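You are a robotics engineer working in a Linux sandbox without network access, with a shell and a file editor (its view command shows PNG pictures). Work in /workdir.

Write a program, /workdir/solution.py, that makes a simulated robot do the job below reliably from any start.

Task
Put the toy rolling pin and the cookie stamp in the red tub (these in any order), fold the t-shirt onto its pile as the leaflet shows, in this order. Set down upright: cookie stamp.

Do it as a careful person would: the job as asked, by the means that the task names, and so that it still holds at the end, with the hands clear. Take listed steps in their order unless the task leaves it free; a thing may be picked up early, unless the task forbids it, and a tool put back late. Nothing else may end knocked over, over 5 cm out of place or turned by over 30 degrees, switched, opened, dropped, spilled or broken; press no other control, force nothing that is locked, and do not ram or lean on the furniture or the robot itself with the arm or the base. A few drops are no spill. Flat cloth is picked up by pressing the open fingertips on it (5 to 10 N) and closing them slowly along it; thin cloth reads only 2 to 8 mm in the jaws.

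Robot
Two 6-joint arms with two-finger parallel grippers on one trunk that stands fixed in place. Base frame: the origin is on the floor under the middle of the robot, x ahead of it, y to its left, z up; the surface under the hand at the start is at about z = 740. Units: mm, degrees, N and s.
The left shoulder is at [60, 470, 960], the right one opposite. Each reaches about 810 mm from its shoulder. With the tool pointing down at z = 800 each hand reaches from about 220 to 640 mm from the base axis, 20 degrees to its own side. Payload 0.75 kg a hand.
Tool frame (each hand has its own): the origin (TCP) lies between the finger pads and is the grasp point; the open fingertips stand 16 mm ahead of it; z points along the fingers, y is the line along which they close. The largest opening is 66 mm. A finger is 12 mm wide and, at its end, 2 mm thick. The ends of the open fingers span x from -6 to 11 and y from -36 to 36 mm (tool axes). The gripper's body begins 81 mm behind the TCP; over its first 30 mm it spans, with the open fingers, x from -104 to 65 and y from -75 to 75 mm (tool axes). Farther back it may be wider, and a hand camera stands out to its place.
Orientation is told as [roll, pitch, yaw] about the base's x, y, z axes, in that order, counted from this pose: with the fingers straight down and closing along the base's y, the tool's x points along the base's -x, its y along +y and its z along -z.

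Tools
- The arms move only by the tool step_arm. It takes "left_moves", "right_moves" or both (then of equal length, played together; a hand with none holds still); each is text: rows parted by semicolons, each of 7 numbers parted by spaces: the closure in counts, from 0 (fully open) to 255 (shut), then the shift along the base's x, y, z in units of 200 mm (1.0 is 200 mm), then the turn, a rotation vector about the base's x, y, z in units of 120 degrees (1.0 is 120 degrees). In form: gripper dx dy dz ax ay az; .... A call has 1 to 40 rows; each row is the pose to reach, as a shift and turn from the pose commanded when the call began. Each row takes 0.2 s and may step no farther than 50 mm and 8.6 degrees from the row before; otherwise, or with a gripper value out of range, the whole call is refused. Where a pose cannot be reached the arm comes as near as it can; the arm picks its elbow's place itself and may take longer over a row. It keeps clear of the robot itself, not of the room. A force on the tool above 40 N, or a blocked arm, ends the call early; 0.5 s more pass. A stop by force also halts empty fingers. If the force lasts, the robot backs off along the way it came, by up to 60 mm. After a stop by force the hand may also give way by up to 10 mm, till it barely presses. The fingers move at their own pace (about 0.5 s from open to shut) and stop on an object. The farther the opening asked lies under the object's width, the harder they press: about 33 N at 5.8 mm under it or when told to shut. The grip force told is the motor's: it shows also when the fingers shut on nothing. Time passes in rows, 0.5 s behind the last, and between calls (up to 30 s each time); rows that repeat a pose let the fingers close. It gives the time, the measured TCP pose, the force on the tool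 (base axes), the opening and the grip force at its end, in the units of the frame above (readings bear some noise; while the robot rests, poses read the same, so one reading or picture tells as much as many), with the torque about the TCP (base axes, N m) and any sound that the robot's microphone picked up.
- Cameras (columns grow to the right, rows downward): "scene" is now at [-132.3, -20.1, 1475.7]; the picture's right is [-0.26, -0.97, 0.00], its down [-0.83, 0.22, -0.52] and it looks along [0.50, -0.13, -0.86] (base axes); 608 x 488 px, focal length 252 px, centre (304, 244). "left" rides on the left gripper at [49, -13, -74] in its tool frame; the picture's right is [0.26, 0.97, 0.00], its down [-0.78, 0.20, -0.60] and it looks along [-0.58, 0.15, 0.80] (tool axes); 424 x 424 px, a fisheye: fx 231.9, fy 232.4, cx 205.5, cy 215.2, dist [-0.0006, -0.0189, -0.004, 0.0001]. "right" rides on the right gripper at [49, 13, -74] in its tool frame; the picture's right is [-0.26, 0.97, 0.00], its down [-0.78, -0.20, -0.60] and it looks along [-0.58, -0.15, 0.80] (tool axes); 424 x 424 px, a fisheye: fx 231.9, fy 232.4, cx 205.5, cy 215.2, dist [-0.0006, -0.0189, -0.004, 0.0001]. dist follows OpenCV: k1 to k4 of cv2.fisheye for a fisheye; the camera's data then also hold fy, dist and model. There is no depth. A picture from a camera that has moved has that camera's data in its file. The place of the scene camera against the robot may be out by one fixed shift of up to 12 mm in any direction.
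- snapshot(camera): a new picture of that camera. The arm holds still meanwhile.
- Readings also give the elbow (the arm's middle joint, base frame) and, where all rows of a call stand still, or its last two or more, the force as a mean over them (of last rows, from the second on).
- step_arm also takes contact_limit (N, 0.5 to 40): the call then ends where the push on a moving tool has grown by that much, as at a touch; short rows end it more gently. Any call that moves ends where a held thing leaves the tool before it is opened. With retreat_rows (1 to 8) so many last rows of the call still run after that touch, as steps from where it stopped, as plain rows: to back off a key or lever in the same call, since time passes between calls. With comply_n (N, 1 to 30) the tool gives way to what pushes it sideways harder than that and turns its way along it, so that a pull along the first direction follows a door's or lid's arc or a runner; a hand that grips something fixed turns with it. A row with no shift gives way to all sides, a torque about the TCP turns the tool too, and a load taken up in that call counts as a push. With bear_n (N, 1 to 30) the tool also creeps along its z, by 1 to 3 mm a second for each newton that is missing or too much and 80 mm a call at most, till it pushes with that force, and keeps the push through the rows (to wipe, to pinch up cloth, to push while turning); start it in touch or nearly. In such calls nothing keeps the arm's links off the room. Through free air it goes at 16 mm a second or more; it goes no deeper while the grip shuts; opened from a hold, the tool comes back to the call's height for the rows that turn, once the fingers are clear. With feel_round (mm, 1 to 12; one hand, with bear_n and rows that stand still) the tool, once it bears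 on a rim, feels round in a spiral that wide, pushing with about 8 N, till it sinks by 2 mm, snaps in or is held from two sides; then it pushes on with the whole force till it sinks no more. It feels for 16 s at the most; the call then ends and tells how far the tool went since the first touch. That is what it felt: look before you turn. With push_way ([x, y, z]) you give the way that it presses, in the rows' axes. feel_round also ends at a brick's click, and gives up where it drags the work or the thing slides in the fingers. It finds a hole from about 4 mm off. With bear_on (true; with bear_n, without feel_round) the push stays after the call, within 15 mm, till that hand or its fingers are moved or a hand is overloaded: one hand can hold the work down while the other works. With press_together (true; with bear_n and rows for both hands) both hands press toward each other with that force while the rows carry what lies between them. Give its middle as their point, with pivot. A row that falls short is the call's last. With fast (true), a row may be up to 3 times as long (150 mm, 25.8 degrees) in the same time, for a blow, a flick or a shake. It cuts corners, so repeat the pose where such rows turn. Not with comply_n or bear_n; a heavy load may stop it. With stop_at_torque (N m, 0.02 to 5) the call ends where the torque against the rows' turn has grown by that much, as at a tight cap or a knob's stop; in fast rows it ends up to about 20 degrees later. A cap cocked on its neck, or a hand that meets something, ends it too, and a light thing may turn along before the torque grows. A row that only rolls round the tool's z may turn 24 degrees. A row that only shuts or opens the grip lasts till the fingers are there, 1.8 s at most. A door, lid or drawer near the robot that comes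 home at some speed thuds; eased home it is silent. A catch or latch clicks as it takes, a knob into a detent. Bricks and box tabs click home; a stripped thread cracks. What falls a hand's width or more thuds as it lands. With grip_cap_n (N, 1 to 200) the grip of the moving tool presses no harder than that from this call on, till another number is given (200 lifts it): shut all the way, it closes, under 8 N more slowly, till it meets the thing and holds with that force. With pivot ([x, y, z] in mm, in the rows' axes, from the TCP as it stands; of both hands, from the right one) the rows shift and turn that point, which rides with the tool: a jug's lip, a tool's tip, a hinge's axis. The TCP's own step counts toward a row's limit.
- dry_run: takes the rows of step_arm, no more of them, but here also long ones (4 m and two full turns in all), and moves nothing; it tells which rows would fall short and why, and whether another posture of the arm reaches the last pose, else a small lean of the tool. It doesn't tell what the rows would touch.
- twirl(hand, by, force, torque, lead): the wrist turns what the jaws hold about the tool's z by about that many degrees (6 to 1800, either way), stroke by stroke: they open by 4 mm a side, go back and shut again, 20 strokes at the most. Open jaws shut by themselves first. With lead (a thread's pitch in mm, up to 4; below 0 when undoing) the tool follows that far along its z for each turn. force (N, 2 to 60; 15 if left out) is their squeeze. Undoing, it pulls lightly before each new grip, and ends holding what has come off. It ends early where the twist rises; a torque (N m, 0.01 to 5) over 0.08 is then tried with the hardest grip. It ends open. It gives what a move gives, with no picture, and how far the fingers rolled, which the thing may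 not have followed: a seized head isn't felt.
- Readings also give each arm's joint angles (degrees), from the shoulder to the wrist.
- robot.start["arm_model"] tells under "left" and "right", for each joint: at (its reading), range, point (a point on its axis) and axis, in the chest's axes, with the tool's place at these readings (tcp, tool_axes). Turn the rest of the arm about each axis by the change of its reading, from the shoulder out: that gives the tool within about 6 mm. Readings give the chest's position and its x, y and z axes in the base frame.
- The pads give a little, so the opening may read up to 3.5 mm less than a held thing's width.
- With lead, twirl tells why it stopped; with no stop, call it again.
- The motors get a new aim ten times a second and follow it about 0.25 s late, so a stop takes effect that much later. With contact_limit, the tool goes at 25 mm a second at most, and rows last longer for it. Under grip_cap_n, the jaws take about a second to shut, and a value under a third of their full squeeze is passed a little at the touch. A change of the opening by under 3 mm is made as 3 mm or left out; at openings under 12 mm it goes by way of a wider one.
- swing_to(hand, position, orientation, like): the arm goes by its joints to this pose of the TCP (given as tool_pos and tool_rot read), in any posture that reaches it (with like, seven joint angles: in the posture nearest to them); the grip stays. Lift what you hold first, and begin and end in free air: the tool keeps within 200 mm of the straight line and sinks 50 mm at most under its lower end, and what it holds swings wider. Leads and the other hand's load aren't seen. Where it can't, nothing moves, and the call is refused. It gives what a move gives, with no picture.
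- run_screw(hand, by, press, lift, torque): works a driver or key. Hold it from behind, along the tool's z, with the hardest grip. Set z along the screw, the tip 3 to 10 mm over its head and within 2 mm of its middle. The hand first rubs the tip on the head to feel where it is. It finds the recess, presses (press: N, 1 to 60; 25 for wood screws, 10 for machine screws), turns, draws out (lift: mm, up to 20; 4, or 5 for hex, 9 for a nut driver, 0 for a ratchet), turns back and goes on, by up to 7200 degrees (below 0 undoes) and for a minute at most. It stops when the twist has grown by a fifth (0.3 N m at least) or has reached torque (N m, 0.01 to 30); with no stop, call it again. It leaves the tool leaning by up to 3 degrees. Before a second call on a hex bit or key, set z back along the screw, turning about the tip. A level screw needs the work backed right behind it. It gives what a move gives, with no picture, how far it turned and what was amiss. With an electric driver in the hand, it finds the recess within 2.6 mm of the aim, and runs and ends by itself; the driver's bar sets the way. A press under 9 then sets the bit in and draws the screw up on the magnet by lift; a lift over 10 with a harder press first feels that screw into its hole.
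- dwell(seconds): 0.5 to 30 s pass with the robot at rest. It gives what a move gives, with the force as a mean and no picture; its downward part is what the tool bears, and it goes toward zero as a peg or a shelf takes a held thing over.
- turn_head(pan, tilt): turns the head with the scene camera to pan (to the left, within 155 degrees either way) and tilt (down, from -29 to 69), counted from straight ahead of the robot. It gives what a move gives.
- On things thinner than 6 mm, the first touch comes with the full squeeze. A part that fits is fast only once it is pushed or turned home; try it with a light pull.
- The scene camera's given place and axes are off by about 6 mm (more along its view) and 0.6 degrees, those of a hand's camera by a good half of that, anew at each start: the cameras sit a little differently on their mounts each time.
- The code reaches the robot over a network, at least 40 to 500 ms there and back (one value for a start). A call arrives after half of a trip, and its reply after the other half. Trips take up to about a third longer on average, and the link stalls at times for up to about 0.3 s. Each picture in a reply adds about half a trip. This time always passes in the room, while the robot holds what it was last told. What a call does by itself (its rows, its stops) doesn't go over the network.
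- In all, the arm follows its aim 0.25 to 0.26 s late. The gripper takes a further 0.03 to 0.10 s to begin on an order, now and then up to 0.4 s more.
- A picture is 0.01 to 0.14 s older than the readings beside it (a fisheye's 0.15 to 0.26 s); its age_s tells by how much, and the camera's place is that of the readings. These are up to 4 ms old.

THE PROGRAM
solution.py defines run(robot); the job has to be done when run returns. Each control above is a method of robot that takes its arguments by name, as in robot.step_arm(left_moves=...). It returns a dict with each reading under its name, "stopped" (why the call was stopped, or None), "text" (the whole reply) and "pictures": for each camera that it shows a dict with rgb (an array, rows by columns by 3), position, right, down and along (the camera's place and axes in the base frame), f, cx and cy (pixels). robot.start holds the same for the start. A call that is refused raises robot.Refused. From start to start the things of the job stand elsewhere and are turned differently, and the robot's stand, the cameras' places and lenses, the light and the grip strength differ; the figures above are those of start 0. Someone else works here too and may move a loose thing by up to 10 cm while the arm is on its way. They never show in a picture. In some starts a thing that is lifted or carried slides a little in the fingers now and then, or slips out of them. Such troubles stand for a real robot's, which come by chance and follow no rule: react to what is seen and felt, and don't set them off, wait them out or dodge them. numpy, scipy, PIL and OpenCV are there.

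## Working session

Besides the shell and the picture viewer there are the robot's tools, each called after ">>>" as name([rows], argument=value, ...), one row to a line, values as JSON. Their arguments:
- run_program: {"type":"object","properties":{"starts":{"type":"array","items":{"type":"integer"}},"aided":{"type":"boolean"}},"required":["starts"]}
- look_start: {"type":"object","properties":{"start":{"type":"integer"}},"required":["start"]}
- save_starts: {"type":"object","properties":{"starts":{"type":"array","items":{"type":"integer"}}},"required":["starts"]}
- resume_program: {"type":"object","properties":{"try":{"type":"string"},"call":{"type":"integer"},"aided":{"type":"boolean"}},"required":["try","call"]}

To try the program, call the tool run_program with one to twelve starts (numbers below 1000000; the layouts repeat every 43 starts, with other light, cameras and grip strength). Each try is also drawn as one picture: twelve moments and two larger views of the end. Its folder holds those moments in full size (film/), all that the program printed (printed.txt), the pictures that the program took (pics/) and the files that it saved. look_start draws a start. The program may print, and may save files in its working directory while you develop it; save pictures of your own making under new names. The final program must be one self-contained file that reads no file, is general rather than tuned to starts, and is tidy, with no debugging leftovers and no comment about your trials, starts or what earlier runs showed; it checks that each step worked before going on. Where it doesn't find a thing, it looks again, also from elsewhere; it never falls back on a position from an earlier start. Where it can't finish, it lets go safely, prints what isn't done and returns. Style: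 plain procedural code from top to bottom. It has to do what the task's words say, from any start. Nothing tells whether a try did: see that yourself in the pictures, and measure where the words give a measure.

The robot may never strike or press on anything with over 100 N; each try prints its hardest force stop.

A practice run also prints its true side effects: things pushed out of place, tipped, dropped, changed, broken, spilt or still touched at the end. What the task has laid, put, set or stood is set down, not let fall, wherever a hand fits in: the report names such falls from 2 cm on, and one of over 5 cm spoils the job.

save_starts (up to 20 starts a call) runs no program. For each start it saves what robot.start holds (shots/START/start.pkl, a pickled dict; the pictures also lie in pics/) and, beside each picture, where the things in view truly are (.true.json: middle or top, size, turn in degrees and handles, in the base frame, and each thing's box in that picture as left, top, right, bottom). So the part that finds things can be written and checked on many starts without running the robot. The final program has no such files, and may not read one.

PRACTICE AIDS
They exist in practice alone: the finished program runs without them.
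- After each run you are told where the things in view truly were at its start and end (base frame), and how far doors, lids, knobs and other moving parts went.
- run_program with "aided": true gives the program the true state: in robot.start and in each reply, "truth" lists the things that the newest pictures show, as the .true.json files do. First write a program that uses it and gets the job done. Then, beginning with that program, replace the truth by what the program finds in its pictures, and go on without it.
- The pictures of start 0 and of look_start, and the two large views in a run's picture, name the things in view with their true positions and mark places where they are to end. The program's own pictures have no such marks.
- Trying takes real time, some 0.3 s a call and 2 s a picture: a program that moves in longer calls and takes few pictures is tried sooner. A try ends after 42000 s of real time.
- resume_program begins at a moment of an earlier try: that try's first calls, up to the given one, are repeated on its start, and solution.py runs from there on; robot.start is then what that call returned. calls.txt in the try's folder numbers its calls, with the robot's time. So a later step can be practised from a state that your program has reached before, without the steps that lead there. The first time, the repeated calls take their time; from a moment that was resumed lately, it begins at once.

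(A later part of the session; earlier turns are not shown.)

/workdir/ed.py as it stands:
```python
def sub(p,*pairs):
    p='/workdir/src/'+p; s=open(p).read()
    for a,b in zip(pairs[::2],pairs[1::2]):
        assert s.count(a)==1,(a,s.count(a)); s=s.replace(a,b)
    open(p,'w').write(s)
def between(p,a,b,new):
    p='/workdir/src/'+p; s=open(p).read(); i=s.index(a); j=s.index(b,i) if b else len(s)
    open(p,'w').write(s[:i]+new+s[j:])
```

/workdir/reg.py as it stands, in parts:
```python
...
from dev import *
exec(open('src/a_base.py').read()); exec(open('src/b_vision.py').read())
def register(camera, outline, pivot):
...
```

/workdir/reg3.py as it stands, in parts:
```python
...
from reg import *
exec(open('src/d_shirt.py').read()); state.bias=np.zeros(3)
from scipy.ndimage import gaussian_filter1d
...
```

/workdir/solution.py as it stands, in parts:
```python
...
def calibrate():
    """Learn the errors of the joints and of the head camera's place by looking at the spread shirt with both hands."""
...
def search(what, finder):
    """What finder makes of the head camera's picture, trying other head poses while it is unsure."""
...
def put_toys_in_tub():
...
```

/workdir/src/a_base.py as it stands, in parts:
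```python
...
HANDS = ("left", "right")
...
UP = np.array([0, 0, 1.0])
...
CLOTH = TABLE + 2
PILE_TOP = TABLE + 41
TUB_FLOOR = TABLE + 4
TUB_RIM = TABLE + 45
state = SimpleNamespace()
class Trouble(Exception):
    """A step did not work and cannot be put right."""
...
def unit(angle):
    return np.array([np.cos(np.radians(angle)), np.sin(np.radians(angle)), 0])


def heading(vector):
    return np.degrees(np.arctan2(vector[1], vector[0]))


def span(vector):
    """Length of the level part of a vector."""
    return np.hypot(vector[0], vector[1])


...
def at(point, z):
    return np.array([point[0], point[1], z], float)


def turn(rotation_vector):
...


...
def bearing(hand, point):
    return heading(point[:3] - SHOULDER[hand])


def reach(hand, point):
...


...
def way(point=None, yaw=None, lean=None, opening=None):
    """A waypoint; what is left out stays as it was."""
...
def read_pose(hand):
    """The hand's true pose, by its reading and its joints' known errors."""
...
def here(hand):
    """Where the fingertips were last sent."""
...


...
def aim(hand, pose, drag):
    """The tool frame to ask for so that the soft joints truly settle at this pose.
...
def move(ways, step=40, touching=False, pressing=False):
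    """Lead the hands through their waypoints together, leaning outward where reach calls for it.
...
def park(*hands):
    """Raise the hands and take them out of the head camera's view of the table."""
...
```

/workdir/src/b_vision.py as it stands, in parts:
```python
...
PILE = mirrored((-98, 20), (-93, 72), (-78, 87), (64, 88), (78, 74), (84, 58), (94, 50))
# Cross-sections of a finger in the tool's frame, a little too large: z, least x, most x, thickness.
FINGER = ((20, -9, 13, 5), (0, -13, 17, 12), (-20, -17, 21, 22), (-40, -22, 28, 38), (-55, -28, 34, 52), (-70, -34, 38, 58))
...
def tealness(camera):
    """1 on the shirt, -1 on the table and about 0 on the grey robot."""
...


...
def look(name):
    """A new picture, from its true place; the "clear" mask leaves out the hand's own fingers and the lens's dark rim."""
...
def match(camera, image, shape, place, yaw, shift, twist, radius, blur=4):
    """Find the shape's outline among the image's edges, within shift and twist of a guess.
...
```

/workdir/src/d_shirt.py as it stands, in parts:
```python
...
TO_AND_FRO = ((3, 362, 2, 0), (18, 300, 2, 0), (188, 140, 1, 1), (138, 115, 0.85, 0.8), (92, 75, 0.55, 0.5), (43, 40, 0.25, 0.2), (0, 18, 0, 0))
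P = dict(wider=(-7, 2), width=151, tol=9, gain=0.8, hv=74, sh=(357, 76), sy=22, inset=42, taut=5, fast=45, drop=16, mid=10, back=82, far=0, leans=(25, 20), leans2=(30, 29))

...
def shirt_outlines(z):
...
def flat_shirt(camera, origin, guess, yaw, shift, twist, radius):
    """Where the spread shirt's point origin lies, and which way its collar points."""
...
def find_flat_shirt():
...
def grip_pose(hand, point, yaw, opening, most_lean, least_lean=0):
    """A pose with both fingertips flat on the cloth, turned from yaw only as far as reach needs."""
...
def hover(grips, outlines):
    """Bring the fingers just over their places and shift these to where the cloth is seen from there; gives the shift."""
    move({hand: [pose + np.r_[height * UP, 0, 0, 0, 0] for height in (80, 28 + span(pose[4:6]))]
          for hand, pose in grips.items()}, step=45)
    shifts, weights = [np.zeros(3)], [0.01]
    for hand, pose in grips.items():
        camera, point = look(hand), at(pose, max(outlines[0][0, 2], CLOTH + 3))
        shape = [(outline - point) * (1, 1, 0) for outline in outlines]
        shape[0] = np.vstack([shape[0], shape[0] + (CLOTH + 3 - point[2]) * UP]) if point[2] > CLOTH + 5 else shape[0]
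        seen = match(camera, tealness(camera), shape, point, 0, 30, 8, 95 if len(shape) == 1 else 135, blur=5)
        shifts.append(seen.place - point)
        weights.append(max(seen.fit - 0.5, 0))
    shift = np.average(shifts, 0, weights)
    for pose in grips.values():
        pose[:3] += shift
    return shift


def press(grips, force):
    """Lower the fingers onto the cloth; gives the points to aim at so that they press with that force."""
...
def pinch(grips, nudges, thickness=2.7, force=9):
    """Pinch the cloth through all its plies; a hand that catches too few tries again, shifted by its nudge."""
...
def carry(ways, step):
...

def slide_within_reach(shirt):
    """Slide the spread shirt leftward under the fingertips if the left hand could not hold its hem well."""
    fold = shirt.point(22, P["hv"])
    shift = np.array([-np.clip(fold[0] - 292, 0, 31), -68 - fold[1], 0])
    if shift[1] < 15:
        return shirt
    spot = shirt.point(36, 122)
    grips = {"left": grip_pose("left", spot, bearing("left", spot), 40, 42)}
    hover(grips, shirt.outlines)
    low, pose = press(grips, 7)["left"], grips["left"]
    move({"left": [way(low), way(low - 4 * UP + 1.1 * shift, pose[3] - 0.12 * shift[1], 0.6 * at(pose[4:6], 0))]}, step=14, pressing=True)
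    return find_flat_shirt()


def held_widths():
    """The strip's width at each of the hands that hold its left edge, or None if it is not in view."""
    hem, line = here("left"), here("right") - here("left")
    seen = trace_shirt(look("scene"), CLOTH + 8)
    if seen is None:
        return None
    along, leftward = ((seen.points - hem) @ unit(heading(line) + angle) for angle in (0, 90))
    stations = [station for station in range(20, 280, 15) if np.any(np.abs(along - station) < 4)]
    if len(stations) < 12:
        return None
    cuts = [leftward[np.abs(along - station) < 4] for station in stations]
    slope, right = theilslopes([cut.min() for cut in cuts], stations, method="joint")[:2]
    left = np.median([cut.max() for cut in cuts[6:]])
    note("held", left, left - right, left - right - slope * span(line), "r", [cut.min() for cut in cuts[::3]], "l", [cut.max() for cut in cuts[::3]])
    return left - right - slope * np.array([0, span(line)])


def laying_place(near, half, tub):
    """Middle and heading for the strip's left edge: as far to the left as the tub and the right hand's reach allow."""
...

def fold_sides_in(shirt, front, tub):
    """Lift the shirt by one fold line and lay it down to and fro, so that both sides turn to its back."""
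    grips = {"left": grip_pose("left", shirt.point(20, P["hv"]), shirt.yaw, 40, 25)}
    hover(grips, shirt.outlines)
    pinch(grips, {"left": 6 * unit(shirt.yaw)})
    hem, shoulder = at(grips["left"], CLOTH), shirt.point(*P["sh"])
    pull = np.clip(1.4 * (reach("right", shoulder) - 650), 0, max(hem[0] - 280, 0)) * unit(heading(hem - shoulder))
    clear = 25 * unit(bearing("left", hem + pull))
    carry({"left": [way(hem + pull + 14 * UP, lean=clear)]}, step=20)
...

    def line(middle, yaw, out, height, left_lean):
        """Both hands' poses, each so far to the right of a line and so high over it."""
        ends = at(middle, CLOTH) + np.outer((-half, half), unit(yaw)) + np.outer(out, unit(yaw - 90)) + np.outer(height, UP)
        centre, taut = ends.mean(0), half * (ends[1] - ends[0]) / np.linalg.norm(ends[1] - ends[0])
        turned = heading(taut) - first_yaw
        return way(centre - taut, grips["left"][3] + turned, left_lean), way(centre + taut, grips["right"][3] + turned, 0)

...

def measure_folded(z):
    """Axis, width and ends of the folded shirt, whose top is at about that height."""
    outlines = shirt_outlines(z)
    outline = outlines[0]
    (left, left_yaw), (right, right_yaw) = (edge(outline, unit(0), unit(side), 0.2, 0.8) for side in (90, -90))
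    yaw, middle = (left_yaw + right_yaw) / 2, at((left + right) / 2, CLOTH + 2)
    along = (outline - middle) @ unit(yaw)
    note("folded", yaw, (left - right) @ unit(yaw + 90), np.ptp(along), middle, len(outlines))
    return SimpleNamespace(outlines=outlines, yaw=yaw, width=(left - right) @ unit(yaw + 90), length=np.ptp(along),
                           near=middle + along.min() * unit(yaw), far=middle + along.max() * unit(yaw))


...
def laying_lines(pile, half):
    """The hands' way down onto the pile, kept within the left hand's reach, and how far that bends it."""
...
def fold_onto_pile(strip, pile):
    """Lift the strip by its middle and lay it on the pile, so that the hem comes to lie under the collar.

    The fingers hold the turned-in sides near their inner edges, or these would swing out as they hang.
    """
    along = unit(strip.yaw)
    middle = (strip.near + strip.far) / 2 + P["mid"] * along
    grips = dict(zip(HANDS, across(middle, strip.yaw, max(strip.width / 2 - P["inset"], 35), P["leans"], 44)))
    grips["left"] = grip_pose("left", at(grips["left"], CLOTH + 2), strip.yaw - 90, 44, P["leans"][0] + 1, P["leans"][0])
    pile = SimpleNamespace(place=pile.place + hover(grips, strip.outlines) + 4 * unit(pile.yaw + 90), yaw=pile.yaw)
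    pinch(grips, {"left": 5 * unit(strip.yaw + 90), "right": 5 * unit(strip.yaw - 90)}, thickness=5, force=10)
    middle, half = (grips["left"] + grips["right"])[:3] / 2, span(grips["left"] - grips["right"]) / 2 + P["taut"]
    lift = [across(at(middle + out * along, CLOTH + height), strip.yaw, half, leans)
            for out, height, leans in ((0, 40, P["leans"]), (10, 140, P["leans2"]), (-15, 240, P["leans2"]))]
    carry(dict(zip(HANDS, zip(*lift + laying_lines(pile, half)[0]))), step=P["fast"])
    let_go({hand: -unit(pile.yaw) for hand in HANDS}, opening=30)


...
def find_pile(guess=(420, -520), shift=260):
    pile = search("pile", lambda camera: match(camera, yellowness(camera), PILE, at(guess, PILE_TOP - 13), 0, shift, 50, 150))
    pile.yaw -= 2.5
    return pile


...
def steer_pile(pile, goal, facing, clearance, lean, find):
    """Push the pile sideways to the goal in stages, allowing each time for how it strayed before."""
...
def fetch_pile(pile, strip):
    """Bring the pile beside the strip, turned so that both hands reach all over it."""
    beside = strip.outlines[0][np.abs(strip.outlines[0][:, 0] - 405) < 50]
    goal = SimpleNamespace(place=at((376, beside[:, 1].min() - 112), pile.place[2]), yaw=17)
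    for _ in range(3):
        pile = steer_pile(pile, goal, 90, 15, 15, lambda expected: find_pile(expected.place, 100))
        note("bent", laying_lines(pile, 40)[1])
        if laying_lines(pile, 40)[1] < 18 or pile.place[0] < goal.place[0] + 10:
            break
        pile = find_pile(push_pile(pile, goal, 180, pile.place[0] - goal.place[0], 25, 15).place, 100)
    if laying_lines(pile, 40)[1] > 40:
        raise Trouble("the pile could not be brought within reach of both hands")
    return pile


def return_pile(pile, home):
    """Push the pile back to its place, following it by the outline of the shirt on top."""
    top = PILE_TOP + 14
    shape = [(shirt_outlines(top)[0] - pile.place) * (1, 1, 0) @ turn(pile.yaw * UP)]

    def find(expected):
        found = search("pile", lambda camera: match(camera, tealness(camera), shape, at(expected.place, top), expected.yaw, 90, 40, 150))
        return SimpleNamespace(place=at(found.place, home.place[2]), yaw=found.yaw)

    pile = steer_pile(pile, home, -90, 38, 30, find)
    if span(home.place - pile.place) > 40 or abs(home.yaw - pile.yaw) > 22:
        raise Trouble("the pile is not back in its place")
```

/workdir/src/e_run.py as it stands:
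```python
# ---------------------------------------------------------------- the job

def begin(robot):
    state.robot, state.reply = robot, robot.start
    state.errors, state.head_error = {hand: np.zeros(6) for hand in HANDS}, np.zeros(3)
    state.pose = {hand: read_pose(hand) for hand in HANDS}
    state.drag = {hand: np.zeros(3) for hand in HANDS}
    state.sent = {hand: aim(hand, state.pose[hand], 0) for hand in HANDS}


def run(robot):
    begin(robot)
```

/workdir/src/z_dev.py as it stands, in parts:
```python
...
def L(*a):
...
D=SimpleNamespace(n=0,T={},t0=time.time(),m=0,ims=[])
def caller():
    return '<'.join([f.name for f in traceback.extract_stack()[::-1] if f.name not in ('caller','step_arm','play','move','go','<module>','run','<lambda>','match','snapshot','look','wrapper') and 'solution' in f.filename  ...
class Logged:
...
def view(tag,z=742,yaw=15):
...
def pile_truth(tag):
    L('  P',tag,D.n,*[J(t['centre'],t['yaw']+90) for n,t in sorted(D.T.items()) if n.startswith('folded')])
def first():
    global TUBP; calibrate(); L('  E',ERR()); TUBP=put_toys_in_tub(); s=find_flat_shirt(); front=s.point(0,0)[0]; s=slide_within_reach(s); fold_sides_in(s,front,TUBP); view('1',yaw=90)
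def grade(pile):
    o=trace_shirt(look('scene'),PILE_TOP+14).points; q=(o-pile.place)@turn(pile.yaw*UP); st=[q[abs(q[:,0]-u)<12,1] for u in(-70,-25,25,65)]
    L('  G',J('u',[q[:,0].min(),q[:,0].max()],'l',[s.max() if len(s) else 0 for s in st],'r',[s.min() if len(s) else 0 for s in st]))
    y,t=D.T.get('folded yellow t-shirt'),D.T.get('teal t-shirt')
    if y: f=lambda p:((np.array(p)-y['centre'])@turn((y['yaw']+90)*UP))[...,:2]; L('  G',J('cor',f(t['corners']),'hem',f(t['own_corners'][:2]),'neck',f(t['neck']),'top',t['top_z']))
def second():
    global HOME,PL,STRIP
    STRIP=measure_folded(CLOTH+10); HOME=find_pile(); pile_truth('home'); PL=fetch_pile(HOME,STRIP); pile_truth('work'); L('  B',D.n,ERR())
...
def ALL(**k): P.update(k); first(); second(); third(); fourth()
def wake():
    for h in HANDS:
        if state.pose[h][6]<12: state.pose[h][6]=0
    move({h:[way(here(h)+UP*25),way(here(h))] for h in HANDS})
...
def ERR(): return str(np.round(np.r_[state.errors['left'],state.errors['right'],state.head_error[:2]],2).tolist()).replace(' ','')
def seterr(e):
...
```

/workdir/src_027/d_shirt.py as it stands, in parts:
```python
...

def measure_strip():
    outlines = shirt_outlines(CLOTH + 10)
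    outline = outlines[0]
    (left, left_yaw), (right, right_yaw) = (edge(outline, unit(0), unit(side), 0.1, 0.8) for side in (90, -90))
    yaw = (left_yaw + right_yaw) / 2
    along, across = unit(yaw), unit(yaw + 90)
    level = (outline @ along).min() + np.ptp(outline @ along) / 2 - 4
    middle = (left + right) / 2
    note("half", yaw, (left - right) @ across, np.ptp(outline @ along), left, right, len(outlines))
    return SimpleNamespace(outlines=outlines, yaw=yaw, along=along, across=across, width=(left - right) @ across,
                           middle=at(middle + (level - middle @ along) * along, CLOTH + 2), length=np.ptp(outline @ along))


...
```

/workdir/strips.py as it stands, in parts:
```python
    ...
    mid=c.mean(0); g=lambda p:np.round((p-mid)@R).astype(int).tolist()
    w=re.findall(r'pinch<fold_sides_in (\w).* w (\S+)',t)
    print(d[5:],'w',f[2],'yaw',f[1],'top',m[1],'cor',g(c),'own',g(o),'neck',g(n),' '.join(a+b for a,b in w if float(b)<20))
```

```bash
cd /workdir; python3 - <<'EOF'
from ed import *
sub('d_shirt.py',
'''    """Bring the fingers just over their places and shift these to where the cloth is seen from there; gives the shift."""''',
'''    """Bring the fingers just over their places and shift these to where the cloth is seen from there.

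    Gives that shift, or None if the cloth is not there.
    """''',
'shifts, weights = [np.zeros(3)], [0.01]','shifts, weights = [], []',
'''    shift = np.average(shifts, 0, weights)
''','''    if not any(weights):
        return None
    shift = np.average(shifts, 0, weights)
''')
between('d_shirt.py','def slide_within_reach','def held_widths','''def take_hem(shirt):
    """Pinch the hem at the left fold line, first sliding the shirt nearer where the left hand could not hold it well.

    Gives the shirt as it then lies, and the hand's pose.
    """
    slid = False
    for _ in range(4):
        fold = shirt.point(*HEM_GRIP)
        shift = np.array([-np.clip(fold[0] - 290, 0, 31), -68 - fold[1], 0])
        if slid or shift[1] < 15:
            grips = {"left": grip_pose("left", fold, shirt.yaw, 40, 25)}
            if hover(grips, shirt.outlines) is not None:
                pinch(grips, {"left": 6 * unit(shirt.yaw)})
                return shirt, grips["left"]
        else:
            spot = shirt.point(36, 122)
            grips = {"left": grip_pose("left", spot, bearing("left", spot), 40, 42)}
            slid = hover(grips, shirt.outlines) is not None
            if slid:
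                low, pose = press(grips, 7)["left"], grips["left"]
                end = way(low - 4 * UP + 1.1 * shift, pose[3] - 0.12 * shift[1], 0.6 * at(pose[4:6], 0))
                move({"left": [way(low), end]}, step=14, pressing=True)
        shirt = find_flat_shirt()
    raise Trouble("the t-shirt's hem is not where it was seen")


def take_shoulder(shirt, hem):
    """Draw the shirt by its hem within the right hand's reach and pinch the shoulder at the same fold line."""
    shoulder = shirt.point(*SHOULDER_GRIP)
    pull = np.clip(1.4 * (reach("right", shoulder) - 650), 0, max(hem[0] - 280, 0)) * unit(heading(hem[:3] - shoulder))
    carry({"left": [way(at(hem, CLOTH + 14) + pull, lean=25 * unit(bearing("left", hem[:3] + pull)))]}, step=20)
    for shift in 50, 120:
        shirt = flat_shirt(look("scene"), (337, -60), shirt.point(337, -60) + pull, shirt.yaw, shift, 20, 200)
        grips = {"right": grip_pose("right", shirt.point(*SHOULDER_GRIP), shirt.yaw + 22, 40, 36)}
        if hover(grips, shirt.outlines) is not None:
            pinch(grips, {"right": -9 * unit(shirt.yaw)})
            return grips["right"]
        park("right")
    raise Trouble("the t-shirt's shoulder is not where it was seen")


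''')
between('d_shirt.py','def fold_sides_in','    def line(','''def fold_sides_in(tub):
    """Lift the shirt by one fold line and lay it down to and fro, so that both sides turn to its back."""
    shirt = find_flat_shirt()
    end_x = max(shirt.point(0, 0)[0] - 30, 310)
    shirt, left = take_hem(shirt)
    right = take_shoulder(shirt, left)
    hem, shoulder, clear = read_pose("left")[:3], right[:3], at(state.pose["left"][4:6], 0)
    start, half, first_yaw = (hem + shoulder) / 2, span(shoulder - hem) / 2 + 1, heading(shoulder - hem)
    end, last_yaw = laying_place(end_x, half, tub)

''')
sub('d_shirt.py','grips["left"][3] + turned, left_lean), way(centre + taut, grips["right"][3] + turned, 0)','left[3] + turned, left_lean), way(centre + taut, right[3] + turned, 0)',
'P = dict(wider=(-7, 2), width=151, tol=9, gain=0.8, hv=74, sh=(357, 76), sy=22, inset=42, taut=5, fast=45, drop=16, mid=10, back=82,',
'HEM_GRIP, SHOULDER_GRIP = (20, 74), (357, 76)\nP = dict(wider=(3, 9), width=155, tol=7, gain=0.8, inset=42, taut=5, fast=45, drop=16, mid=5, back=80,',
'''    pile = SimpleNamespace(place=pile.place + hover(grips, strip.outlines) + 4 * unit(pile.yaw + 90), yaw=pile.yaw)
''','''    shift = hover(grips, strip.outlines)
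    if shift is None:
        raise Trouble("the half-folded t-shirt is not where it was seen")
    pile = SimpleNamespace(place=pile.place + shift + 7 * unit(pile.yaw + 90), yaw=pile.yaw)
''','''    along = unit(strip.yaw)
    middle = (strip.near''','''    if laying_lines(pile, 40)[1] > 40:
        raise Trouble("the pile could not be brought within reach of both hands")
    along = unit(strip.yaw)
    middle = (strip.near''','''    if laying_lines(pile, 40)[1] > 40:
        raise Trouble("the pile could not be brought within reach of both hands")
    return pile
''','    return pile\n','def measure_folded(z):\n    """Axis, width and ends of the folded shirt, whose top is at about that height."""\n    outlines = shirt_outlines(z)','def measure_strip():\n    """Axis, width and ends of the shirt with its sides folded in."""\n    outlines = shirt_outlines(CLOTH + 10)',
'''width=(left - right) @ unit(yaw + 90), length=np.ptp(along),
''','''width=(left - right) @ unit(yaw + 90),
''')
between('d_shirt.py','def return_pile',None,'''def return_pile(pile, home, outline):
    """Push the pile back to its place, following it by the outline of the shirt on top, or else by its own."""
    def find(expected):
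        if outline is None:
            return find_pile(expected.place, 100)
        top = at(expected.place, PACKET_TOP)
        found = search("pile", lambda camera: match(camera, tealness(camera), [outline], top, expected.yaw, 90, 40, 150))
        return SimpleNamespace(place=at(found.place, home.place[2]), yaw=found.yaw)

    pile = steer_pile(pile, home, -90, 38, 30, find)
    if span(home.place - pile.place) > 40 or abs(home.yaw - pile.yaw) > 22:
        raise Trouble("the pile is not back in its place")


''')
sub('a_base.py','TUB_FLOOR =','PACKET_TOP = PILE_TOP + 14\nTUB_FLOOR =')
open('/workdir/src/e_run.py','w').write('''# ---------------------------------------------------------------- the job

def begin(robot):
    state.robot, state.reply = robot, robot.start
    state.errors, state.head_error = {hand: np.zeros(6) for hand in HANDS}, np.zeros(3)
    state.pose = {hand: read_pose(hand) for hand in HANDS}
    state.drag = {hand: np.zeros(3) for hand in HANDS}
    state.sent = {hand: aim(hand, state.pose[hand], 0) for hand in HANDS}


def clear_hands():
    """Lower what the hands still hold, let go of it and take them away."""
    shut = [hand for hand in HANDS if state.pose[hand][6] == 0]
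    if shut:
        move({hand: [way(at(here(hand), min(here(hand)[2], PILE_TOP + 20)))] for hand in shut}, step=25, touching=True)
        move({hand: [way(opening=45), way()] for hand in shut}, touching=True)
    park(*HANDS)


def fold_shirt(tub):
    fold_sides_in(tub)
    strip, home = measure_strip(), find_pile()
    if abs(strip.width - PILE_SIZE[1] + 15) > 35:
        raise Trouble("the t-shirt's sides did not fold in")
    pile, outline = fetch_pile(home, strip), None
    try:
        fold_onto_pile(measure_strip(), pile)
        outline = (shirt_outlines(PACKET_TOP)[0] - pile.place) * (1, 1, 0) @ turn(pile.yaw * UP)
    finally:
        clear_hands()
        return_pile(pile, home, outline)
    if np.abs(np.r_[outline.max(0)[:2], -outline.min(0)[:2]] - np.tile(PILE_SIZE / 2, 2)).max() > 28:
        raise Trouble("the t-shirt does not lie square on its pile")


def run(robot):
    begin(robot)
    to_do = ["put the toys in the tub", "fold the t-shirt onto its pile"]
    try:
        calibrate()
        tub = put_toys_in_tub()
        to_do.pop(0)
        fold_shirt(tub)
    except (Trouble, robot.Refused) as trouble:
        print(f"Not done: {'; '.join(to_do)} ({trouble}).")
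    clear_hands()
''')
sub('b_vision.py','# Cross-sections','PILE_SIZE = np.array([199, 180])\n# Cross-sections')
s=open('/workdir/src/z_dev.py').read()
i=s.index('def first():'); j=s.index('def grade'); s=s[:i]+s[j:]
i=s.index('def second():'); j=s.index('def wake'); s=s[:i]+'''def after(name,f,before=None):
    g=globals()[name]
    def wrapper(*a,**k):
        if before: before(*a)
        r=g(*a,**k); f(r,*a); return r
    globals()[name]=wrapper
after('calibrate',lambda r:L('  E',ERR()))
after('fold_sides_in',lambda r,t:view('1',yaw=90))
after('fetch_pile',lambda r,*a:(pile_truth('work'),L('  B',D.n,ERR())),lambda *a:pile_truth('home'))
after('fold_onto_pile',lambda r,s,p:(view('4',795),grade(p)))
after('return_pile',lambda r,*a:pile_truth('back'))
def again(e,**k):
    P.update(k); seterr(e); wake(); PL=find_pile((380,-260),80); fold_onto_pile(measure_strip(),PL)
real_run=run
def ALL(**k): P.update(k); real_run(state.robot)
'''+s[j:]
s=s.replace("'wrapper')","'wrapper','real_run')")
open('/workdir/src/z_dev.py','w').write(s)
EOF
sed -i 's/pinch<fold_sides_in/pinch<take/' strips.py; echo 'ALL()' > default_job.txt; ./mk.sh; python3 -m pyflakes solution.py 2>&1 | head -5
cat > r.sh <<'EOF'
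#!/bin/bash
cd /workdir; ./h.sh "$1" | sed 's/ N bent 0//; s/_start/_/'; for d in runs/$1; do echo -n "${d#runs/*start}:"; grep -E 'pinch<take' $d/log.txt | sed -E 's/.*take_\w+ (.).* w (\S+).*/\1\2/' | grep -vE '[45][0-9]\.' | tr '\n' ' '; cat $d/printed.txt | head -3; done; echo
n=$(ls -d runs/$1 | wc -l); c=$((n>7?6:n)); S=.55 python3 views.py 12 "$1/view_1.png"; cp v/a.png v/b.png; S=1 C=20 python3 views.py $c "$1/view_4.png"; python3 -c "
import cv2,numpy as np;a,b=cv2.imread('v/b.png'),cv2.imread('v/a.png');a=a[:,:160*$n];a=np.hstack([a[:,i*160+18:i*160+143] for i in range($n)]);w=max(a.shape[1],b.shape[1]);cv2.imwrite('v/a.png',np.vstack([np.pad(x,((0,0),(0,w-x.shape[1]),(0,0))) for x in(a,b)]))"
EOF
chmod +x r.sh
```

```text
python3.13: No module named pyflakes
```

>>> run_program(starts=[2,4,5,23,24,19,16,12,17,7], aided=true)

```text
start 2: the program ran to its end; ended at 259 s after 125 calls; force stops 0; side effects: none; picture: runs/049_start2/film.png
truly, at the start (base frame, mm): toy rolling pin middle [322.0, 210.0, 756.0], turned -102.0 degrees; kid tub top [505.0, 210.0, 744.0], turned -90.0 degrees; cookie stamp middle [468.0, 77.0, 771.0], turned -90.0 degrees; teal t-shirt middle [505.0, -140.0, 742.0], its own corners (two of the hem, then the upper outer ends) [[287.0, -7.0, 742.0], [314.0, -307.0, 743.0], [626.0, -360.0, 743.0], [586.0, 99.0, 743.0]], the middle of its top edge [684.0, -124.0, 742.0], 100% lying open; red tub middle [505.0, 210.0, 762.0], turned -90.0 degrees
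truly, at the end (base frame, mm): toy rolling pin middle [504.0, 180.0, 760.0], turned 5.0 degrees; kid tub top [504.0, 211.0, 744.0], turned -90.0 degrees; cookie stamp middle [441.0, 228.0, 775.0], turned -78.0 degrees; teal t-shirt middle [414.0, -450.0, 794.0], its own corners (two of the hem, then the upper outer ends) [[501.0, -411.0, 787.0], [492.0, -490.0, 788.0], [453.0, -480.0, 790.0], [476.0, -479.0, 804.0]], the middle of its top edge [510.0, -448.0, 782.0], 28% lying open; jam tart middle [365.0, -715.0, 750.0], turned -90.0 degrees; chocolate brownie middle [455.0, -715.0, 751.0], turned -95.0 degrees; hexagon cake middle [345.0, 610.0, 758.0], turned -90.0 degrees; honey bun middle [365.0, -800.0, 752.0], turned -90.0 degrees; folded yellow t-shirt middle [422.0, -455.0, 770.0], turned -86.0 degrees; folded pink t-shirt middle [429.0, -455.0, 750.0], turned -86.0 degrees; cake square middle [455.0, -800.0, 752.0], turned -86.0 degrees; hexagon cake middle [345.0, 700.0, 758.0], turned -90.0 degrees; birthday candle middle [474.0, 670.0, 775.0], turned -90.0 degrees; red tub middle [504.0, 211.0, 762.0], turned -90.0 degrees; white pastry box inner wall middle [440.0, -902.0, 741.0], turned to 0.0 degrees (shut 90.0, open 0.0); birthday candle middle [474.0, 720.0, 775.0], turned -90.0 degrees
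truly, parts that move: white pastry box inner wall turns from 90 (shut) to 0 (open) degrees: 0 at the start, 0 to 0 on the way, 0 at the end; white pastry box right front ear turns from 90 (shut) to 0 (open) degrees: -0 at the start, -0 to -0 on the way, -0 at the end; white pastry box wall top turns from 90 (shut) to 0 (open) degrees: -0 at the start, -0 to -0 on the way, -0 at the end; white pastry box front wall turns from 90 (shut) to 0 (open) degrees: -0 at the start, -0 to -0 on the way, -0 at the end

start 4: the program ran to its end; ended at 332 s after 144 calls; force stops 0; side effects: none; picture: runs/049_start4/film.png
truly, at the start (base frame, mm): toy rolling pin middle [311.0, 80.0, 756.0], turned -94.0 degrees; kid tub top [505.0, 110.0, 744.0], turned -90.0 degrees; cookie stamp middle [308.0, -57.0, 771.0], turned -105.0 degrees; teal t-shirt middle [505.0, -240.0, 742.0], its own corners (two of the hem, then the upper outer ends) [[287.0, -107.0, 742.0], [314.0, -407.0, 743.0], [626.0, -460.0, 743.0], [586.0, -1.0, 743.0]], the middle of its top edge [684.0, -224.0, 742.0], 100% lying open; red tub middle [505.0, 110.0, 762.0], turned -90.0 degrees; folded yellow t-shirt middle [398.0, -610.0, 770.0], turned -95.0 degrees; folded pink t-shirt middle [403.0, -606.0, 750.0], turned -98.0 degrees
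truly, at the end (base frame, mm): toy rolling pin middle [509.0, 91.0, 760.0], turned 4.0 degrees; kid tub top [506.0, 104.0, 744.0], turned -90.0 degrees; cookie stamp middle [442.0, 119.0, 775.0], turned -83.0 degrees; teal t-shirt middle [393.0, -596.0, 796.0], its own corners (two of the hem, then the upper outer ends) [[482.0, -588.0, 788.0], [469.0, -632.0, 786.0], [420.0, -618.0, 792.0], [438.0, -648.0, 805.0]], the middle of its top edge [479.0, -611.0, 786.0], 26% lying open; folded yellow t-shirt middle [401.0, -606.0, 770.0], turned -96.0 degrees; hexagon cake middle [345.0, 510.0, 758.0], turned -90.0 degrees; folded pink t-shirt middle [405.0, -609.0, 750.0], turned -98.0 degrees; jam tart middle [365.0, -815.0, 750.0], turned -90.0 degrees; low wooden block middle [450.0, 620.0, 753.0], turned -90.0 degrees; chocolate brownie middle [455.0, -815.0, 751.0], turned -95.0 degrees; honey bun middle [365.0, -900.0, 752.0], turned -90.0 degrees; t-shirt leaflet middle [649.0, -698.0, 873.0], turned -91.0 degrees; cake square middle [455.0, -900.0, 752.0], turned -86.0 degrees
truly, parts that move: white pastry box inner wall turns from 90 (shut) to 0 (open) degrees: 0 at the start, 0 to 0 on the way, 0 at the end; white pastry box wall top turns from 90 (shut) to 0 (open) degrees: -0 at the start, -0 to -0 on the way, -0 at the end; white pastry box right front ear turns from 90 (shut) to 0 (open) degrees: -0 at the start, -0 to -0 on the way, -0 at the end

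start 5: the program ran to its end; ended at 398 s after 159 calls; force stops 0; side effects: none; picture: runs/049_start5/film.png
truly, at the start (base frame, mm): toy rolling pin middle [355.0, 86.0, 756.0], turned -82.0 degrees; kid tub top [555.0, 160.0, 744.0], turned -90.0 degrees; cookie stamp middle [492.0, 11.0, 771.0], turned -60.0 degrees; teal t-shirt middle [555.0, -189.0, 742.0], its own corners (two of the hem, then the upper outer ends) [[337.0, -57.0, 742.0], [364.0, -357.0, 743.0], [676.0, -410.0, 743.0], [635.0, 49.0, 743.0]], the middle of its top edge [734.0, -174.0, 742.0], 100% lying open; red tub middle [555.0, 160.0, 762.0], turned -90.0 degrees
truly, at the end (base frame, mm): toy rolling pin middle [559.0, 150.0, 760.0], turned 4.0 degrees; kid tub top [555.0, 160.0, 744.0], turned -90.0 degrees; cookie stamp middle [490.0, 181.0, 775.0], turned -46.0 degrees; teal t-shirt middle [484.0, -558.0, 794.0], its own corners (two of the hem, then the upper outer ends) [[569.0, -485.0, 781.0], [570.0, -594.0, 794.0], [528.0, -530.0, 794.0], [529.0, -598.0, 799.0]], the middle of its top edge [581.0, -529.0, 782.0], 28% lying open; hexagon cake middle [395.0, 560.0, 758.0], turned -90.0 degrees; folded yellow t-shirt middle [490.0, -555.0, 770.0], turned -79.0 degrees; jam tart middle [415.0, -765.0, 750.0], turned -90.0 degrees; folded pink t-shirt middle [496.0, -554.0, 750.0], turned -78.0 degrees; hexagon cake middle [395.0, 650.0, 758.0], turned -90.0 degrees; chocolate brownie middle [505.0, -765.0, 751.0], turned -95.0 degrees; honey bun middle [415.0, -850.0, 752.0], turned -90.0 degrees; birthday candle middle [524.0, 620.0, 775.0], turned -90.0 degrees; low wooden block middle [500.0, 670.0, 753.0], turned -90.0 degrees; cake square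 middle [505.0, -850.0, 752.0], turned -86.0 degrees
truly, parts that move: white pastry box inner wall turns from 90 (shut) to 0 (open) degrees: 0 at the start, 0 to 0 on the way, 0 at the end; white pastry box front wall turns from 90 (shut) to 0 (open) degrees: -0 at the start, -0 to -0 on the way, -0 at the end; white pastry box left front ear turns from 90 (shut) to 0 (open) degrees: -0 at the start, -0 to -0 on the way, -0 at the end

start 23: the program ran to its end; ended at 275 s after 130 calls; force stops 0; side effects: none; picture: runs/049_start23/film.png
truly, at the start (base frame, mm): toy rolling pin middle [289.0, 184.0, 756.0], turned -85.0 degrees; kid tub top [455.0, 260.0, 744.0], turned -90.0 degrees; cookie stamp middle [397.0, 147.0, 771.0], turned -105.0 degrees; teal t-shirt middle [455.0, -89.0, 742.0], its own corners (two of the hem, then the upper outer ends) [[237.0, 43.0, 742.0], [264.0, -257.0, 743.0], [576.0, -310.0, 743.0], [535.0, 149.0, 743.0]], the middle of its top edge [634.0, -74.0, 742.0], 100% lying open; red tub middle [455.0, 260.0, 762.0], turned -90.0 degrees
truly, at the end (base frame, mm): toy rolling pin middle [453.0, 245.0, 760.0], turned 3.0 degrees; kid tub top [455.0, 258.0, 744.0], turned -90.0 degrees; cookie stamp middle [390.0, 276.0, 775.0], turned -92.0 degrees; teal t-shirt middle [359.0, -482.0, 797.0], its own corners (two of the hem, then the upper outer ends) [[434.0, -464.0, 789.0], [443.0, -498.0, 792.0], [389.0, -444.0, 795.0], [394.0, -543.0, 801.0]], the middle of its top edge [452.0, -478.0, 782.0], 26% lying open; jam tart middle [315.0, -665.0, 750.0], turned -90.0 degrees; chocolate brownie middle [405.0, -665.0, 751.0], turned -95.0 degrees; honey bun middle [315.0, -750.0, 752.0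], turned -90.0 degrees; folded yellow t-shirt middle [371.0, -478.0, 770.0], turned -86.0 degrees; cake square middle [405.0, -750.0, 752.0], turned -86.0 degrees; folded pink t-shirt middle [376.0, -479.0, 750.0], turned -86.0 degrees; hexagon cake middle [295.0, 660.0, 758.0], turned -90.0 degrees; red tub middle [455.0, 258.0, 762.0], turned -90.0 degrees; white pastry box inner wall middle [390.0, -852.0, 741.0], turned to 0.0 degrees (shut 90.0, open 0.0); white pastry box wall top middle [390.0, -879.0, 741.0], turned to -0.0 degrees (shut 90.0, open 0.0); white pastry box right front ear middle [284.0, -906.0, 741.0], turned to -0.0 degrees (shut 90.0, open 0.0); white pastry box front wall middle [390.0, -907.0, 741.0], turned to -0.0 degrees (shut 90.0, open 0.0)
truly, parts that move: white pastry box inner wall turns from 90 (shut) to 0 (open) degrees: 0 at the start, 0 to 0 on the way, 0 at the end; white pastry box wall top turns from 90 (shut) to 0 (open) degrees: -0 at the start, -0 to -0 on the way, -0 at the end; white pastry box right front ear turns from 90 (shut) to 0 (open) degrees: -0 at the start, -0 to -0 on the way, -0 at the end; white pastry box front wall turns from 90 (shut) to 0 (open) degrees: -0 at the start, -0 to -0 on the way, -0 at the end; white pastry box left front ear turns from 90 (shut) to 0 (open) degrees: -0 at the start, -0 to -0 on the way, -0 at the end

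start 24: the program ran to its end; ended at 296 s after 140 calls; force stops 0; side effects: none; picture: runs/049_start24/film.png
truly, at the start (base frame, mm): toy rolling pin middle [324.0, 165.0, 756.0], turned -95.0 degrees; kid tub top [505.0, 160.0, 744.0], turned -90.0 degrees; cookie stamp middle [403.0, 23.0, 771.0], turned -72.0 degrees; teal t-shirt middle [505.0, -190.0, 742.0], its own corners (two of the hem, then the upper outer ends) [[287.0, -57.0, 742.0], [314.0, -357.0, 743.0], [626.0, -410.0, 743.0], [586.0, 49.0, 743.0]], the middle of its top edge [684.0, -174.0, 742.0], 100% lying open; red tub middle [505.0, 160.0, 762.0], turned -90.0 degrees
truly, at the end (base frame, mm): toy rolling pin middle [500.0, 147.0, 760.0], turned -13.0 degrees; kid tub top [508.0, 160.0, 744.0], turned -89.0 degrees; cookie stamp middle [542.0, 178.0, 775.0], turned -46.0 degrees; teal t-shirt middle [386.0, -534.0, 795.0], its own corners (two of the hem, then the upper outer ends) [[474.0, -493.0, 791.0], [464.0, -587.0, 799.0], [420.0, -508.0, 788.0], [427.0, -590.0, 813.0]], the middle of its top edge [483.0, -553.0, 785.0], 28% lying open; folded yellow t-shirt middle [397.0, -539.0, 770.0], turned -93.0 degrees; folded pink t-shirt middle [403.0, -542.0, 750.0], turned -94.0 degrees; hexagon cake middle [345.0, 560.0, 758.0], turned -90.0 degrees; jam tart middle [365.0, -765.0, 750.0], turned -90.0 degrees; chocolate brownie middle [455.0, -765.0, 751.0], turned -95.0 degrees; hexagon cake middle [345.0, 650.0, 758.0], turned -90.0 degrees; honey bun middle [365.0, -850.0, 752.0], turned -90.0 degrees; birthday candle middle [474.0, 620.0, 775.0], turned -90.0 degrees; cake square middle [455.0, -850.0, 752.0], turned -86.0 degrees; birthday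 candle middle [474.0, 670.0, 775.0], turned -90.0 degrees; low wooden block middle [450.0, 670.0, 753.0], turned -90.0 degrees; t-shirt leaflet middle [676.0, -688.0, 873.0], turned -92.0 degrees
truly, parts that move: white pastry box inner wall turns from 90 (shut) to 0 (open) degrees: 0 at the start, 0 to 0 on the way, 0 at the end; white pastry box wall top turns from 90 (shut) to 0 (open) degrees: -0 at the start, -0 to -0 on the way, -0 at the end

start 19: the program ran to its end; ended at 368 s after 156 calls; force stops 1, the hardest at 47 N; side effects: none; picture: runs/049_start19/film.png
truly, at the start (base frame, mm): toy rolling pin middle [284.0, 159.0, 756.0], turned -68.0 degrees; kid tub top [455.0, 160.0, 744.0], turned -90.0 degrees; cookie stamp middle [306.0, -7.0, 771.0], turned -73.0 degrees; teal t-shirt middle [455.0, -190.0, 742.0], its own corners (two of the hem, then the upper outer ends) [[237.0, -57.0, 742.0], [264.0, -357.0, 743.0], [576.0, -410.0, 743.0], [536.0, 49.0, 743.0]], the middle of its top edge [634.0, -174.0, 742.0], 100% lying open; red tub middle [455.0, 160.0, 762.0], turned -90.0 degrees
truly, at the end (base frame, mm): toy rolling pin middle [456.0, 145.0, 760.0], turned 4.0 degrees; kid tub top [454.0, 157.0, 744.0], turned -90.0 degrees; cookie stamp middle [388.0, 170.0, 775.0], turned -53.0 degrees; teal t-shirt middle [381.0, -545.0, 795.0], its own corners (two of the hem, then the upper outer ends) [[451.0, -489.0, 794.0], [475.0, -539.0, 787.0], [419.0, -546.0, 796.0], [447.0, -544.0, 799.0]], the middle of its top edge [474.0, -521.0, 785.0], 28% lying open; folded yellow t-shirt middle [386.0, -546.0, 770.0], turned -69.0 degrees; hexagon cake middle [295.0, 560.0, 758.0], turned -90.0 degrees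; folded pink t-shirt middle [391.0, -543.0, 750.0], turned -69.0 degrees; jam tart middle [315.0, -765.0, 750.0], turned -90.0 degrees; chocolate brownie middle [405.0, -765.0, 751.0], turned -95.0 degrees; birthday candle middle [424.0, 620.0, 775.0], turned -90.0 degrees; hexagon cake middle [295.0, 650.0, 758.0], turned -90.0 degrees; honey bun middle [315.0, -850.0, 752.0], turned -90.0 degrees; birthday candle middle [424.0, 670.0, 775.0], turned -90.0 degrees; cake square middle [405.0, -850.0, 752.0], turned -86.0 degrees; low wooden block middle [400.0, 670.0, 753.0], turned -90.0 degrees; t-shirt leaflet middle [668.0, -669.0, 873.0], turned -89.0 degrees
truly, parts that move: white pastry box inner wall turns from 90 (shut) to 0 (open) degrees: 0 at the start, 0 to 0 on the way, 0 at the end; white pastry box wall top turns from 90 (shut) to 0 (open) degrees: -0 at the start, -0 to -0 on the way, -0 at the end

start 16: the program ran to its end; ended at 304 s after 140 calls; force stops 0; side effects: none; picture: runs/049_start16/film.png
truly, at the start (base frame, mm): toy rolling pin middle [282.0, 118.0, 756.0], turned -81.0 degrees; kid tub top [455.0, 160.0, 744.0], turned -90.0 degrees; cookie stamp middle [383.0, 33.0, 771.0], turned -99.0 degrees; teal t-shirt middle [455.0, -190.0, 742.0], its own corners (two of the hem, then the upper outer ends) [[237.0, -57.0, 742.0], [264.0, -357.0, 743.0], [576.0, -410.0, 743.0], [536.0, 49.0, 743.0]], the middle of its top edge [634.0, -174.0, 742.0], 100% lying open; red tub middle [455.0, 160.0, 762.0], turned -90.0 degrees
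truly, at the end (base frame, mm): toy rolling pin middle [456.0, 140.0, 760.0], turned 4.0 degrees; kid tub top [456.0, 152.0, 744.0], turned -89.0 degrees; cookie stamp middle [387.0, 169.0, 775.0], turned -87.0 degrees; teal t-shirt middle [372.0, -536.0, 795.0], its own corners (two of the hem, then the upper outer ends) [[447.0, -553.0, 785.0], [419.0, -623.0, 791.0], [418.0, -554.0, 788.0], [403.0, -595.0, 801.0]], the middle of its top edge [459.0, -582.0, 783.0], 29% lying open; folded yellow t-shirt middle [382.0, -545.0, 770.0], turned -119.0 degrees; folded pink t-shirt middle [382.0, -552.0, 750.0], turned -119.0 degrees; hexagon cake middle [295.0, 560.0, 758.0], turned -90.0 degrees; jam tart middle [315.0, -765.0, 750.0], turned -90.0 degrees; chocolate brownie middle [405.0, -765.0, 751.0], turned -95.0 degrees; hexagon cake middle [295.0, 650.0, 758.0], turned -90.0 degrees; honey bun middle [315.0, -850.0, 752.0], turned -90.0 degrees; cake square middle [405.0, -850.0, 752.0], turned -86.0 degrees; low wooden block middle [400.0, 670.0, 753.0], turned -90.0 degrees; t-shirt leaflet middle [647.0, -669.0, 873.0], turned -84.0 degrees; red tub middle [456.0, 152.0, 762.0], turned -89.0 degrees; white pastry box inner wall middle [390.0, -952.0, 741.0], turned to 0.0 degrees (shut 90.0, open 0.0)
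truly, parts that move: white pastry box inner wall turns from 90 (shut) to 0 (open) degrees: 0 at the start, 0 to 0 on the way, 0 at the end; white pastry box wall top turns from 90 (shut) to 0 (open) degrees: -0 at the start, -0 to -0 on the way, -0 at the end; white pastry box front wall turns from 90 (shut) to 0 (open) degrees: -0 at the start, -0 to -0 on the way, -0 at the end

start 12: the program ran to its end; ended at 301 s after 141 calls; force stops 0; side effects: none; picture: runs/049_start12/film.png
truly, at the start (base frame, mm): toy rolling pin middle [366.0, 127.0, 756.0], turned -103.0 degrees; kid tub top [555.0, 160.0, 744.0], turned -90.0 degrees; cookie stamp middle [504.0, -1.0, 771.0], turned -79.0 degrees; teal t-shirt middle [555.0, -190.0, 742.0], its own corners (two of the hem, then the upper outer ends) [[337.0, -57.0, 742.0], [364.0, -357.0, 743.0], [676.0, -410.0, 743.0], [636.0, 49.0, 743.0]], the middle of its top edge [734.0, -174.0, 742.0], 100% lying open; red tub middle [555.0, 160.0, 762.0], turned -90.0 degrees
truly, at the end (base frame, mm): toy rolling pin middle [558.0, 151.0, 760.0], turned 4.0 degrees; kid tub top [555.0, 160.0, 744.0], turned -90.0 degrees; cookie stamp middle [487.0, 183.0, 775.0], turned -66.0 degrees; teal t-shirt middle [449.0, -583.0, 794.0], its own corners (two of the hem, then the upper outer ends) [[531.0, -553.0, 788.0], [534.0, -638.0, 790.0], [498.0, -570.0, 793.0], [497.0, -614.0, 801.0]], the middle of its top edge [537.0, -556.0, 785.0], 29% lying open; folded yellow t-shirt middle [452.0, -584.0, 770.0], turned -85.0 degrees; hexagon cake middle [395.0, 560.0, 758.0], turned -90.0 degrees; folded pink t-shirt middle [457.0, -584.0, 750.0], turned -85.0 degrees; jam tart middle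 [415.0, -765.0, 750.0], turned -90.0 degrees; hexagon cake middle [395.0, 650.0, 758.0], turned -90.0 degrees; chocolate brownie middle [505.0, -765.0, 751.0], turned -95.0 degrees; honey bun middle [415.0, -850.0, 752.0], turned -90.0 degrees; low wooden block middle [500.0, 670.0, 753.0], turned -90.0 degrees; cake square middle [505.0, -850.0, 752.0], turned -86.0 degrees
truly, parts that move: white pastry box inner wall turns from 90 (shut) to 0 (open) degrees: 0 at the start, 0 to 0 on the way, 0 at the end; white pastry box wall top turns from 90 (shut) to 0 (open) degrees: -0 at the start, -0 to -0 on the way, -0 at the end; white pastry box front wall turns from 90 (shut) to 0 (open) degrees: -0 at the start, -0 to -0 on the way, -0 at the end; white pastry box right front ear turns from 90 (shut) to 0 (open) degrees: -0 at the start, -0 to -0 on the way, -0 at the end

start 17: the program ran to its end; ended at 323 s after 141 calls; force stops 0; side effects: none; picture: runs/049_start17/film.png
truly, at the start (base frame, mm): toy rolling pin middle [316.0, 63.0, 756.0], turned -97.0 degrees; kid tub top [505.0, 110.0, 744.0], turned -90.0 degrees; cookie stamp middle [397.0, -10.0, 771.0], turned -102.0 degrees; teal t-shirt middle [505.0, -240.0, 742.0], its own corners (two of the hem, then the upper outer ends) [[287.0, -107.0, 742.0], [314.0, -407.0, 743.0], [626.0, -460.0, 743.0], [586.0, -1.0, 743.0]], the middle of its top edge [684.0, -224.0, 742.0], 100% lying open; red tub middle [505.0, 110.0, 762.0], turned -90.0 degrees
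truly, at the end (base frame, mm): toy rolling pin middle [509.0, 95.0, 760.0], turned 5.0 degrees; kid tub top [505.0, 109.0, 744.0], turned -90.0 degrees; cookie stamp middle [442.0, 121.0, 775.0], turned -89.0 degrees; teal t-shirt middle [421.0, -620.0, 795.0], its own corners (two of the hem, then the upper outer ends) [[530.0, -593.0, 787.0], [507.0, -666.0, 786.0], [451.0, -638.0, 796.0], [460.0, -666.0, 808.0]], the middle of its top edge [511.0, -639.0, 795.0], 27% lying open; hexagon cake middle [345.0, 510.0, 758.0], turned -90.0 degrees; folded yellow t-shirt middle [422.0, -622.0, 770.0], turned -95.0 degrees; folded pink t-shirt middle [426.0, -627.0, 750.0], turned -95.0 degrees; hexagon cake middle [345.0, 600.0, 758.0], turned -90.0 degrees; jam tart middle [365.0, -815.0, 750.0], turned -90.0 degrees; low wooden block middle [450.0, 620.0, 753.0], turned -90.0 degrees; chocolate brownie middle [455.0, -815.0, 751.0], turned -95.0 degrees; honey bun middle [365.0, -900.0, 752.0], turned -90.0 degrees; cake square middle [455.0, -900.0, 752.0], turned -86.0 degrees
truly, parts that move: white pastry box inner wall turns from 90 (shut) to 0 (open) degrees: 0 at the start, 0 to 0 on the way, 0 at the end; white pastry box wall top turns from 90 (shut) to 0 (open) degrees: -0 at the start, -0 to -0 on the way, -0 at the end; white pastry box front wall turns from 90 (shut) to 0 (open) degrees: -0 at the start, -0 to -0 on the way, -0 at the end

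start 7: the program ran to its end; ended at 300 s after 139 calls; force stops 0; side effects: none; picture: runs/049_start7/film.png
truly, at the start (base frame, mm): toy rolling pin middle [317.0, 130.0, 756.0], turned -86.0 degrees; kid tub top [505.0, 210.0, 744.0], turned -90.0 degrees; cookie stamp middle [448.0, 100.0, 771.0], turned -117.0 degrees; teal t-shirt middle [505.0, -140.0, 742.0], its own corners (two of the hem, then the upper outer ends) [[287.0, -7.0, 742.0], [314.0, -307.0, 743.0], [626.0, -360.0, 743.0], [586.0, 99.0, 743.0]], the middle of its top edge [684.0, -124.0, 742.0], 100% lying open; red tub middle [505.0, 210.0, 762.0], turned -90.0 degrees; folded yellow t-shirt middle [422.0, -537.0, 770.0], turned -112.0 degrees; folded pink t-shirt middle [425.0, -535.0, 750.0], turned -115.0 degrees
truly, at the end (base frame, mm): toy rolling pin middle [507.0, 194.0, 760.0], turned 5.0 degrees; kid tub top [506.0, 206.0, 744.0], turned -90.0 degrees; cookie stamp middle [443.0, 223.0, 775.0], turned -104.0 degrees; teal t-shirt middle [423.0, -527.0, 795.0], its own corners (two of the hem, then the upper outer ends) [[514.0, -526.0, 783.0], [482.0, -613.0, 794.0], [450.0, -557.0, 788.0], [468.0, -574.0, 801.0]], the middle of its top edge [510.0, -563.0, 783.0], 28% lying open; jam tart middle [365.0, -715.0, 750.0], turned -90.0 degrees; folded yellow t-shirt middle [425.0, -535.0, 770.0], turned -113.0 degrees; folded pink t-shirt middle [428.0, -537.0, 750.0], turned -112.0 degrees; hexagon cake middle [345.0, 610.0, 758.0], turned -90.0 degrees; chocolate brownie middle [455.0, -715.0, 751.0], turned -95.0 degrees; honey bun middle [365.0, -800.0, 752.0], turned -90.0 degrees; cake square middle [455.0, -800.0, 752.0], turned -86.0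 degrees; hexagon cake middle [345.0, 700.0, 758.0], turned -90.0 degrees; red tub middle [506.0, 206.0, 762.0], turned -90.0 degrees; birthday candle middle [474.0, 720.0, 775.0], turned -90.0 degrees; low wooden block middle [450.0, 720.0, 753.0], turned -90.0 degrees; white pastry box inner wall middle [440.0, -902.0, 741.0], turned to 0.0 degrees (shut 90.0, open 0.0)
truly, parts that move: white pastry box inner wall turns from 90 (shut) to 0 (open) degrees: 0 at the start, 0 to 0 on the way, 0 at the end; white pastry box right front ear turns from 90 (shut) to 0 (open) degrees: -0 at the start, -0 to -0 on the way, -0 at the end; white pastry box wall top turns from 90 (shut) to 0 (open) degrees: -0 at the start, -0 to -0 on the way, -0 at the end; white pastry box front wall turns from 90 (shut) to 0 (open) degrees: -0 at the start, -0 to -0 on the way, -0 at the end
```

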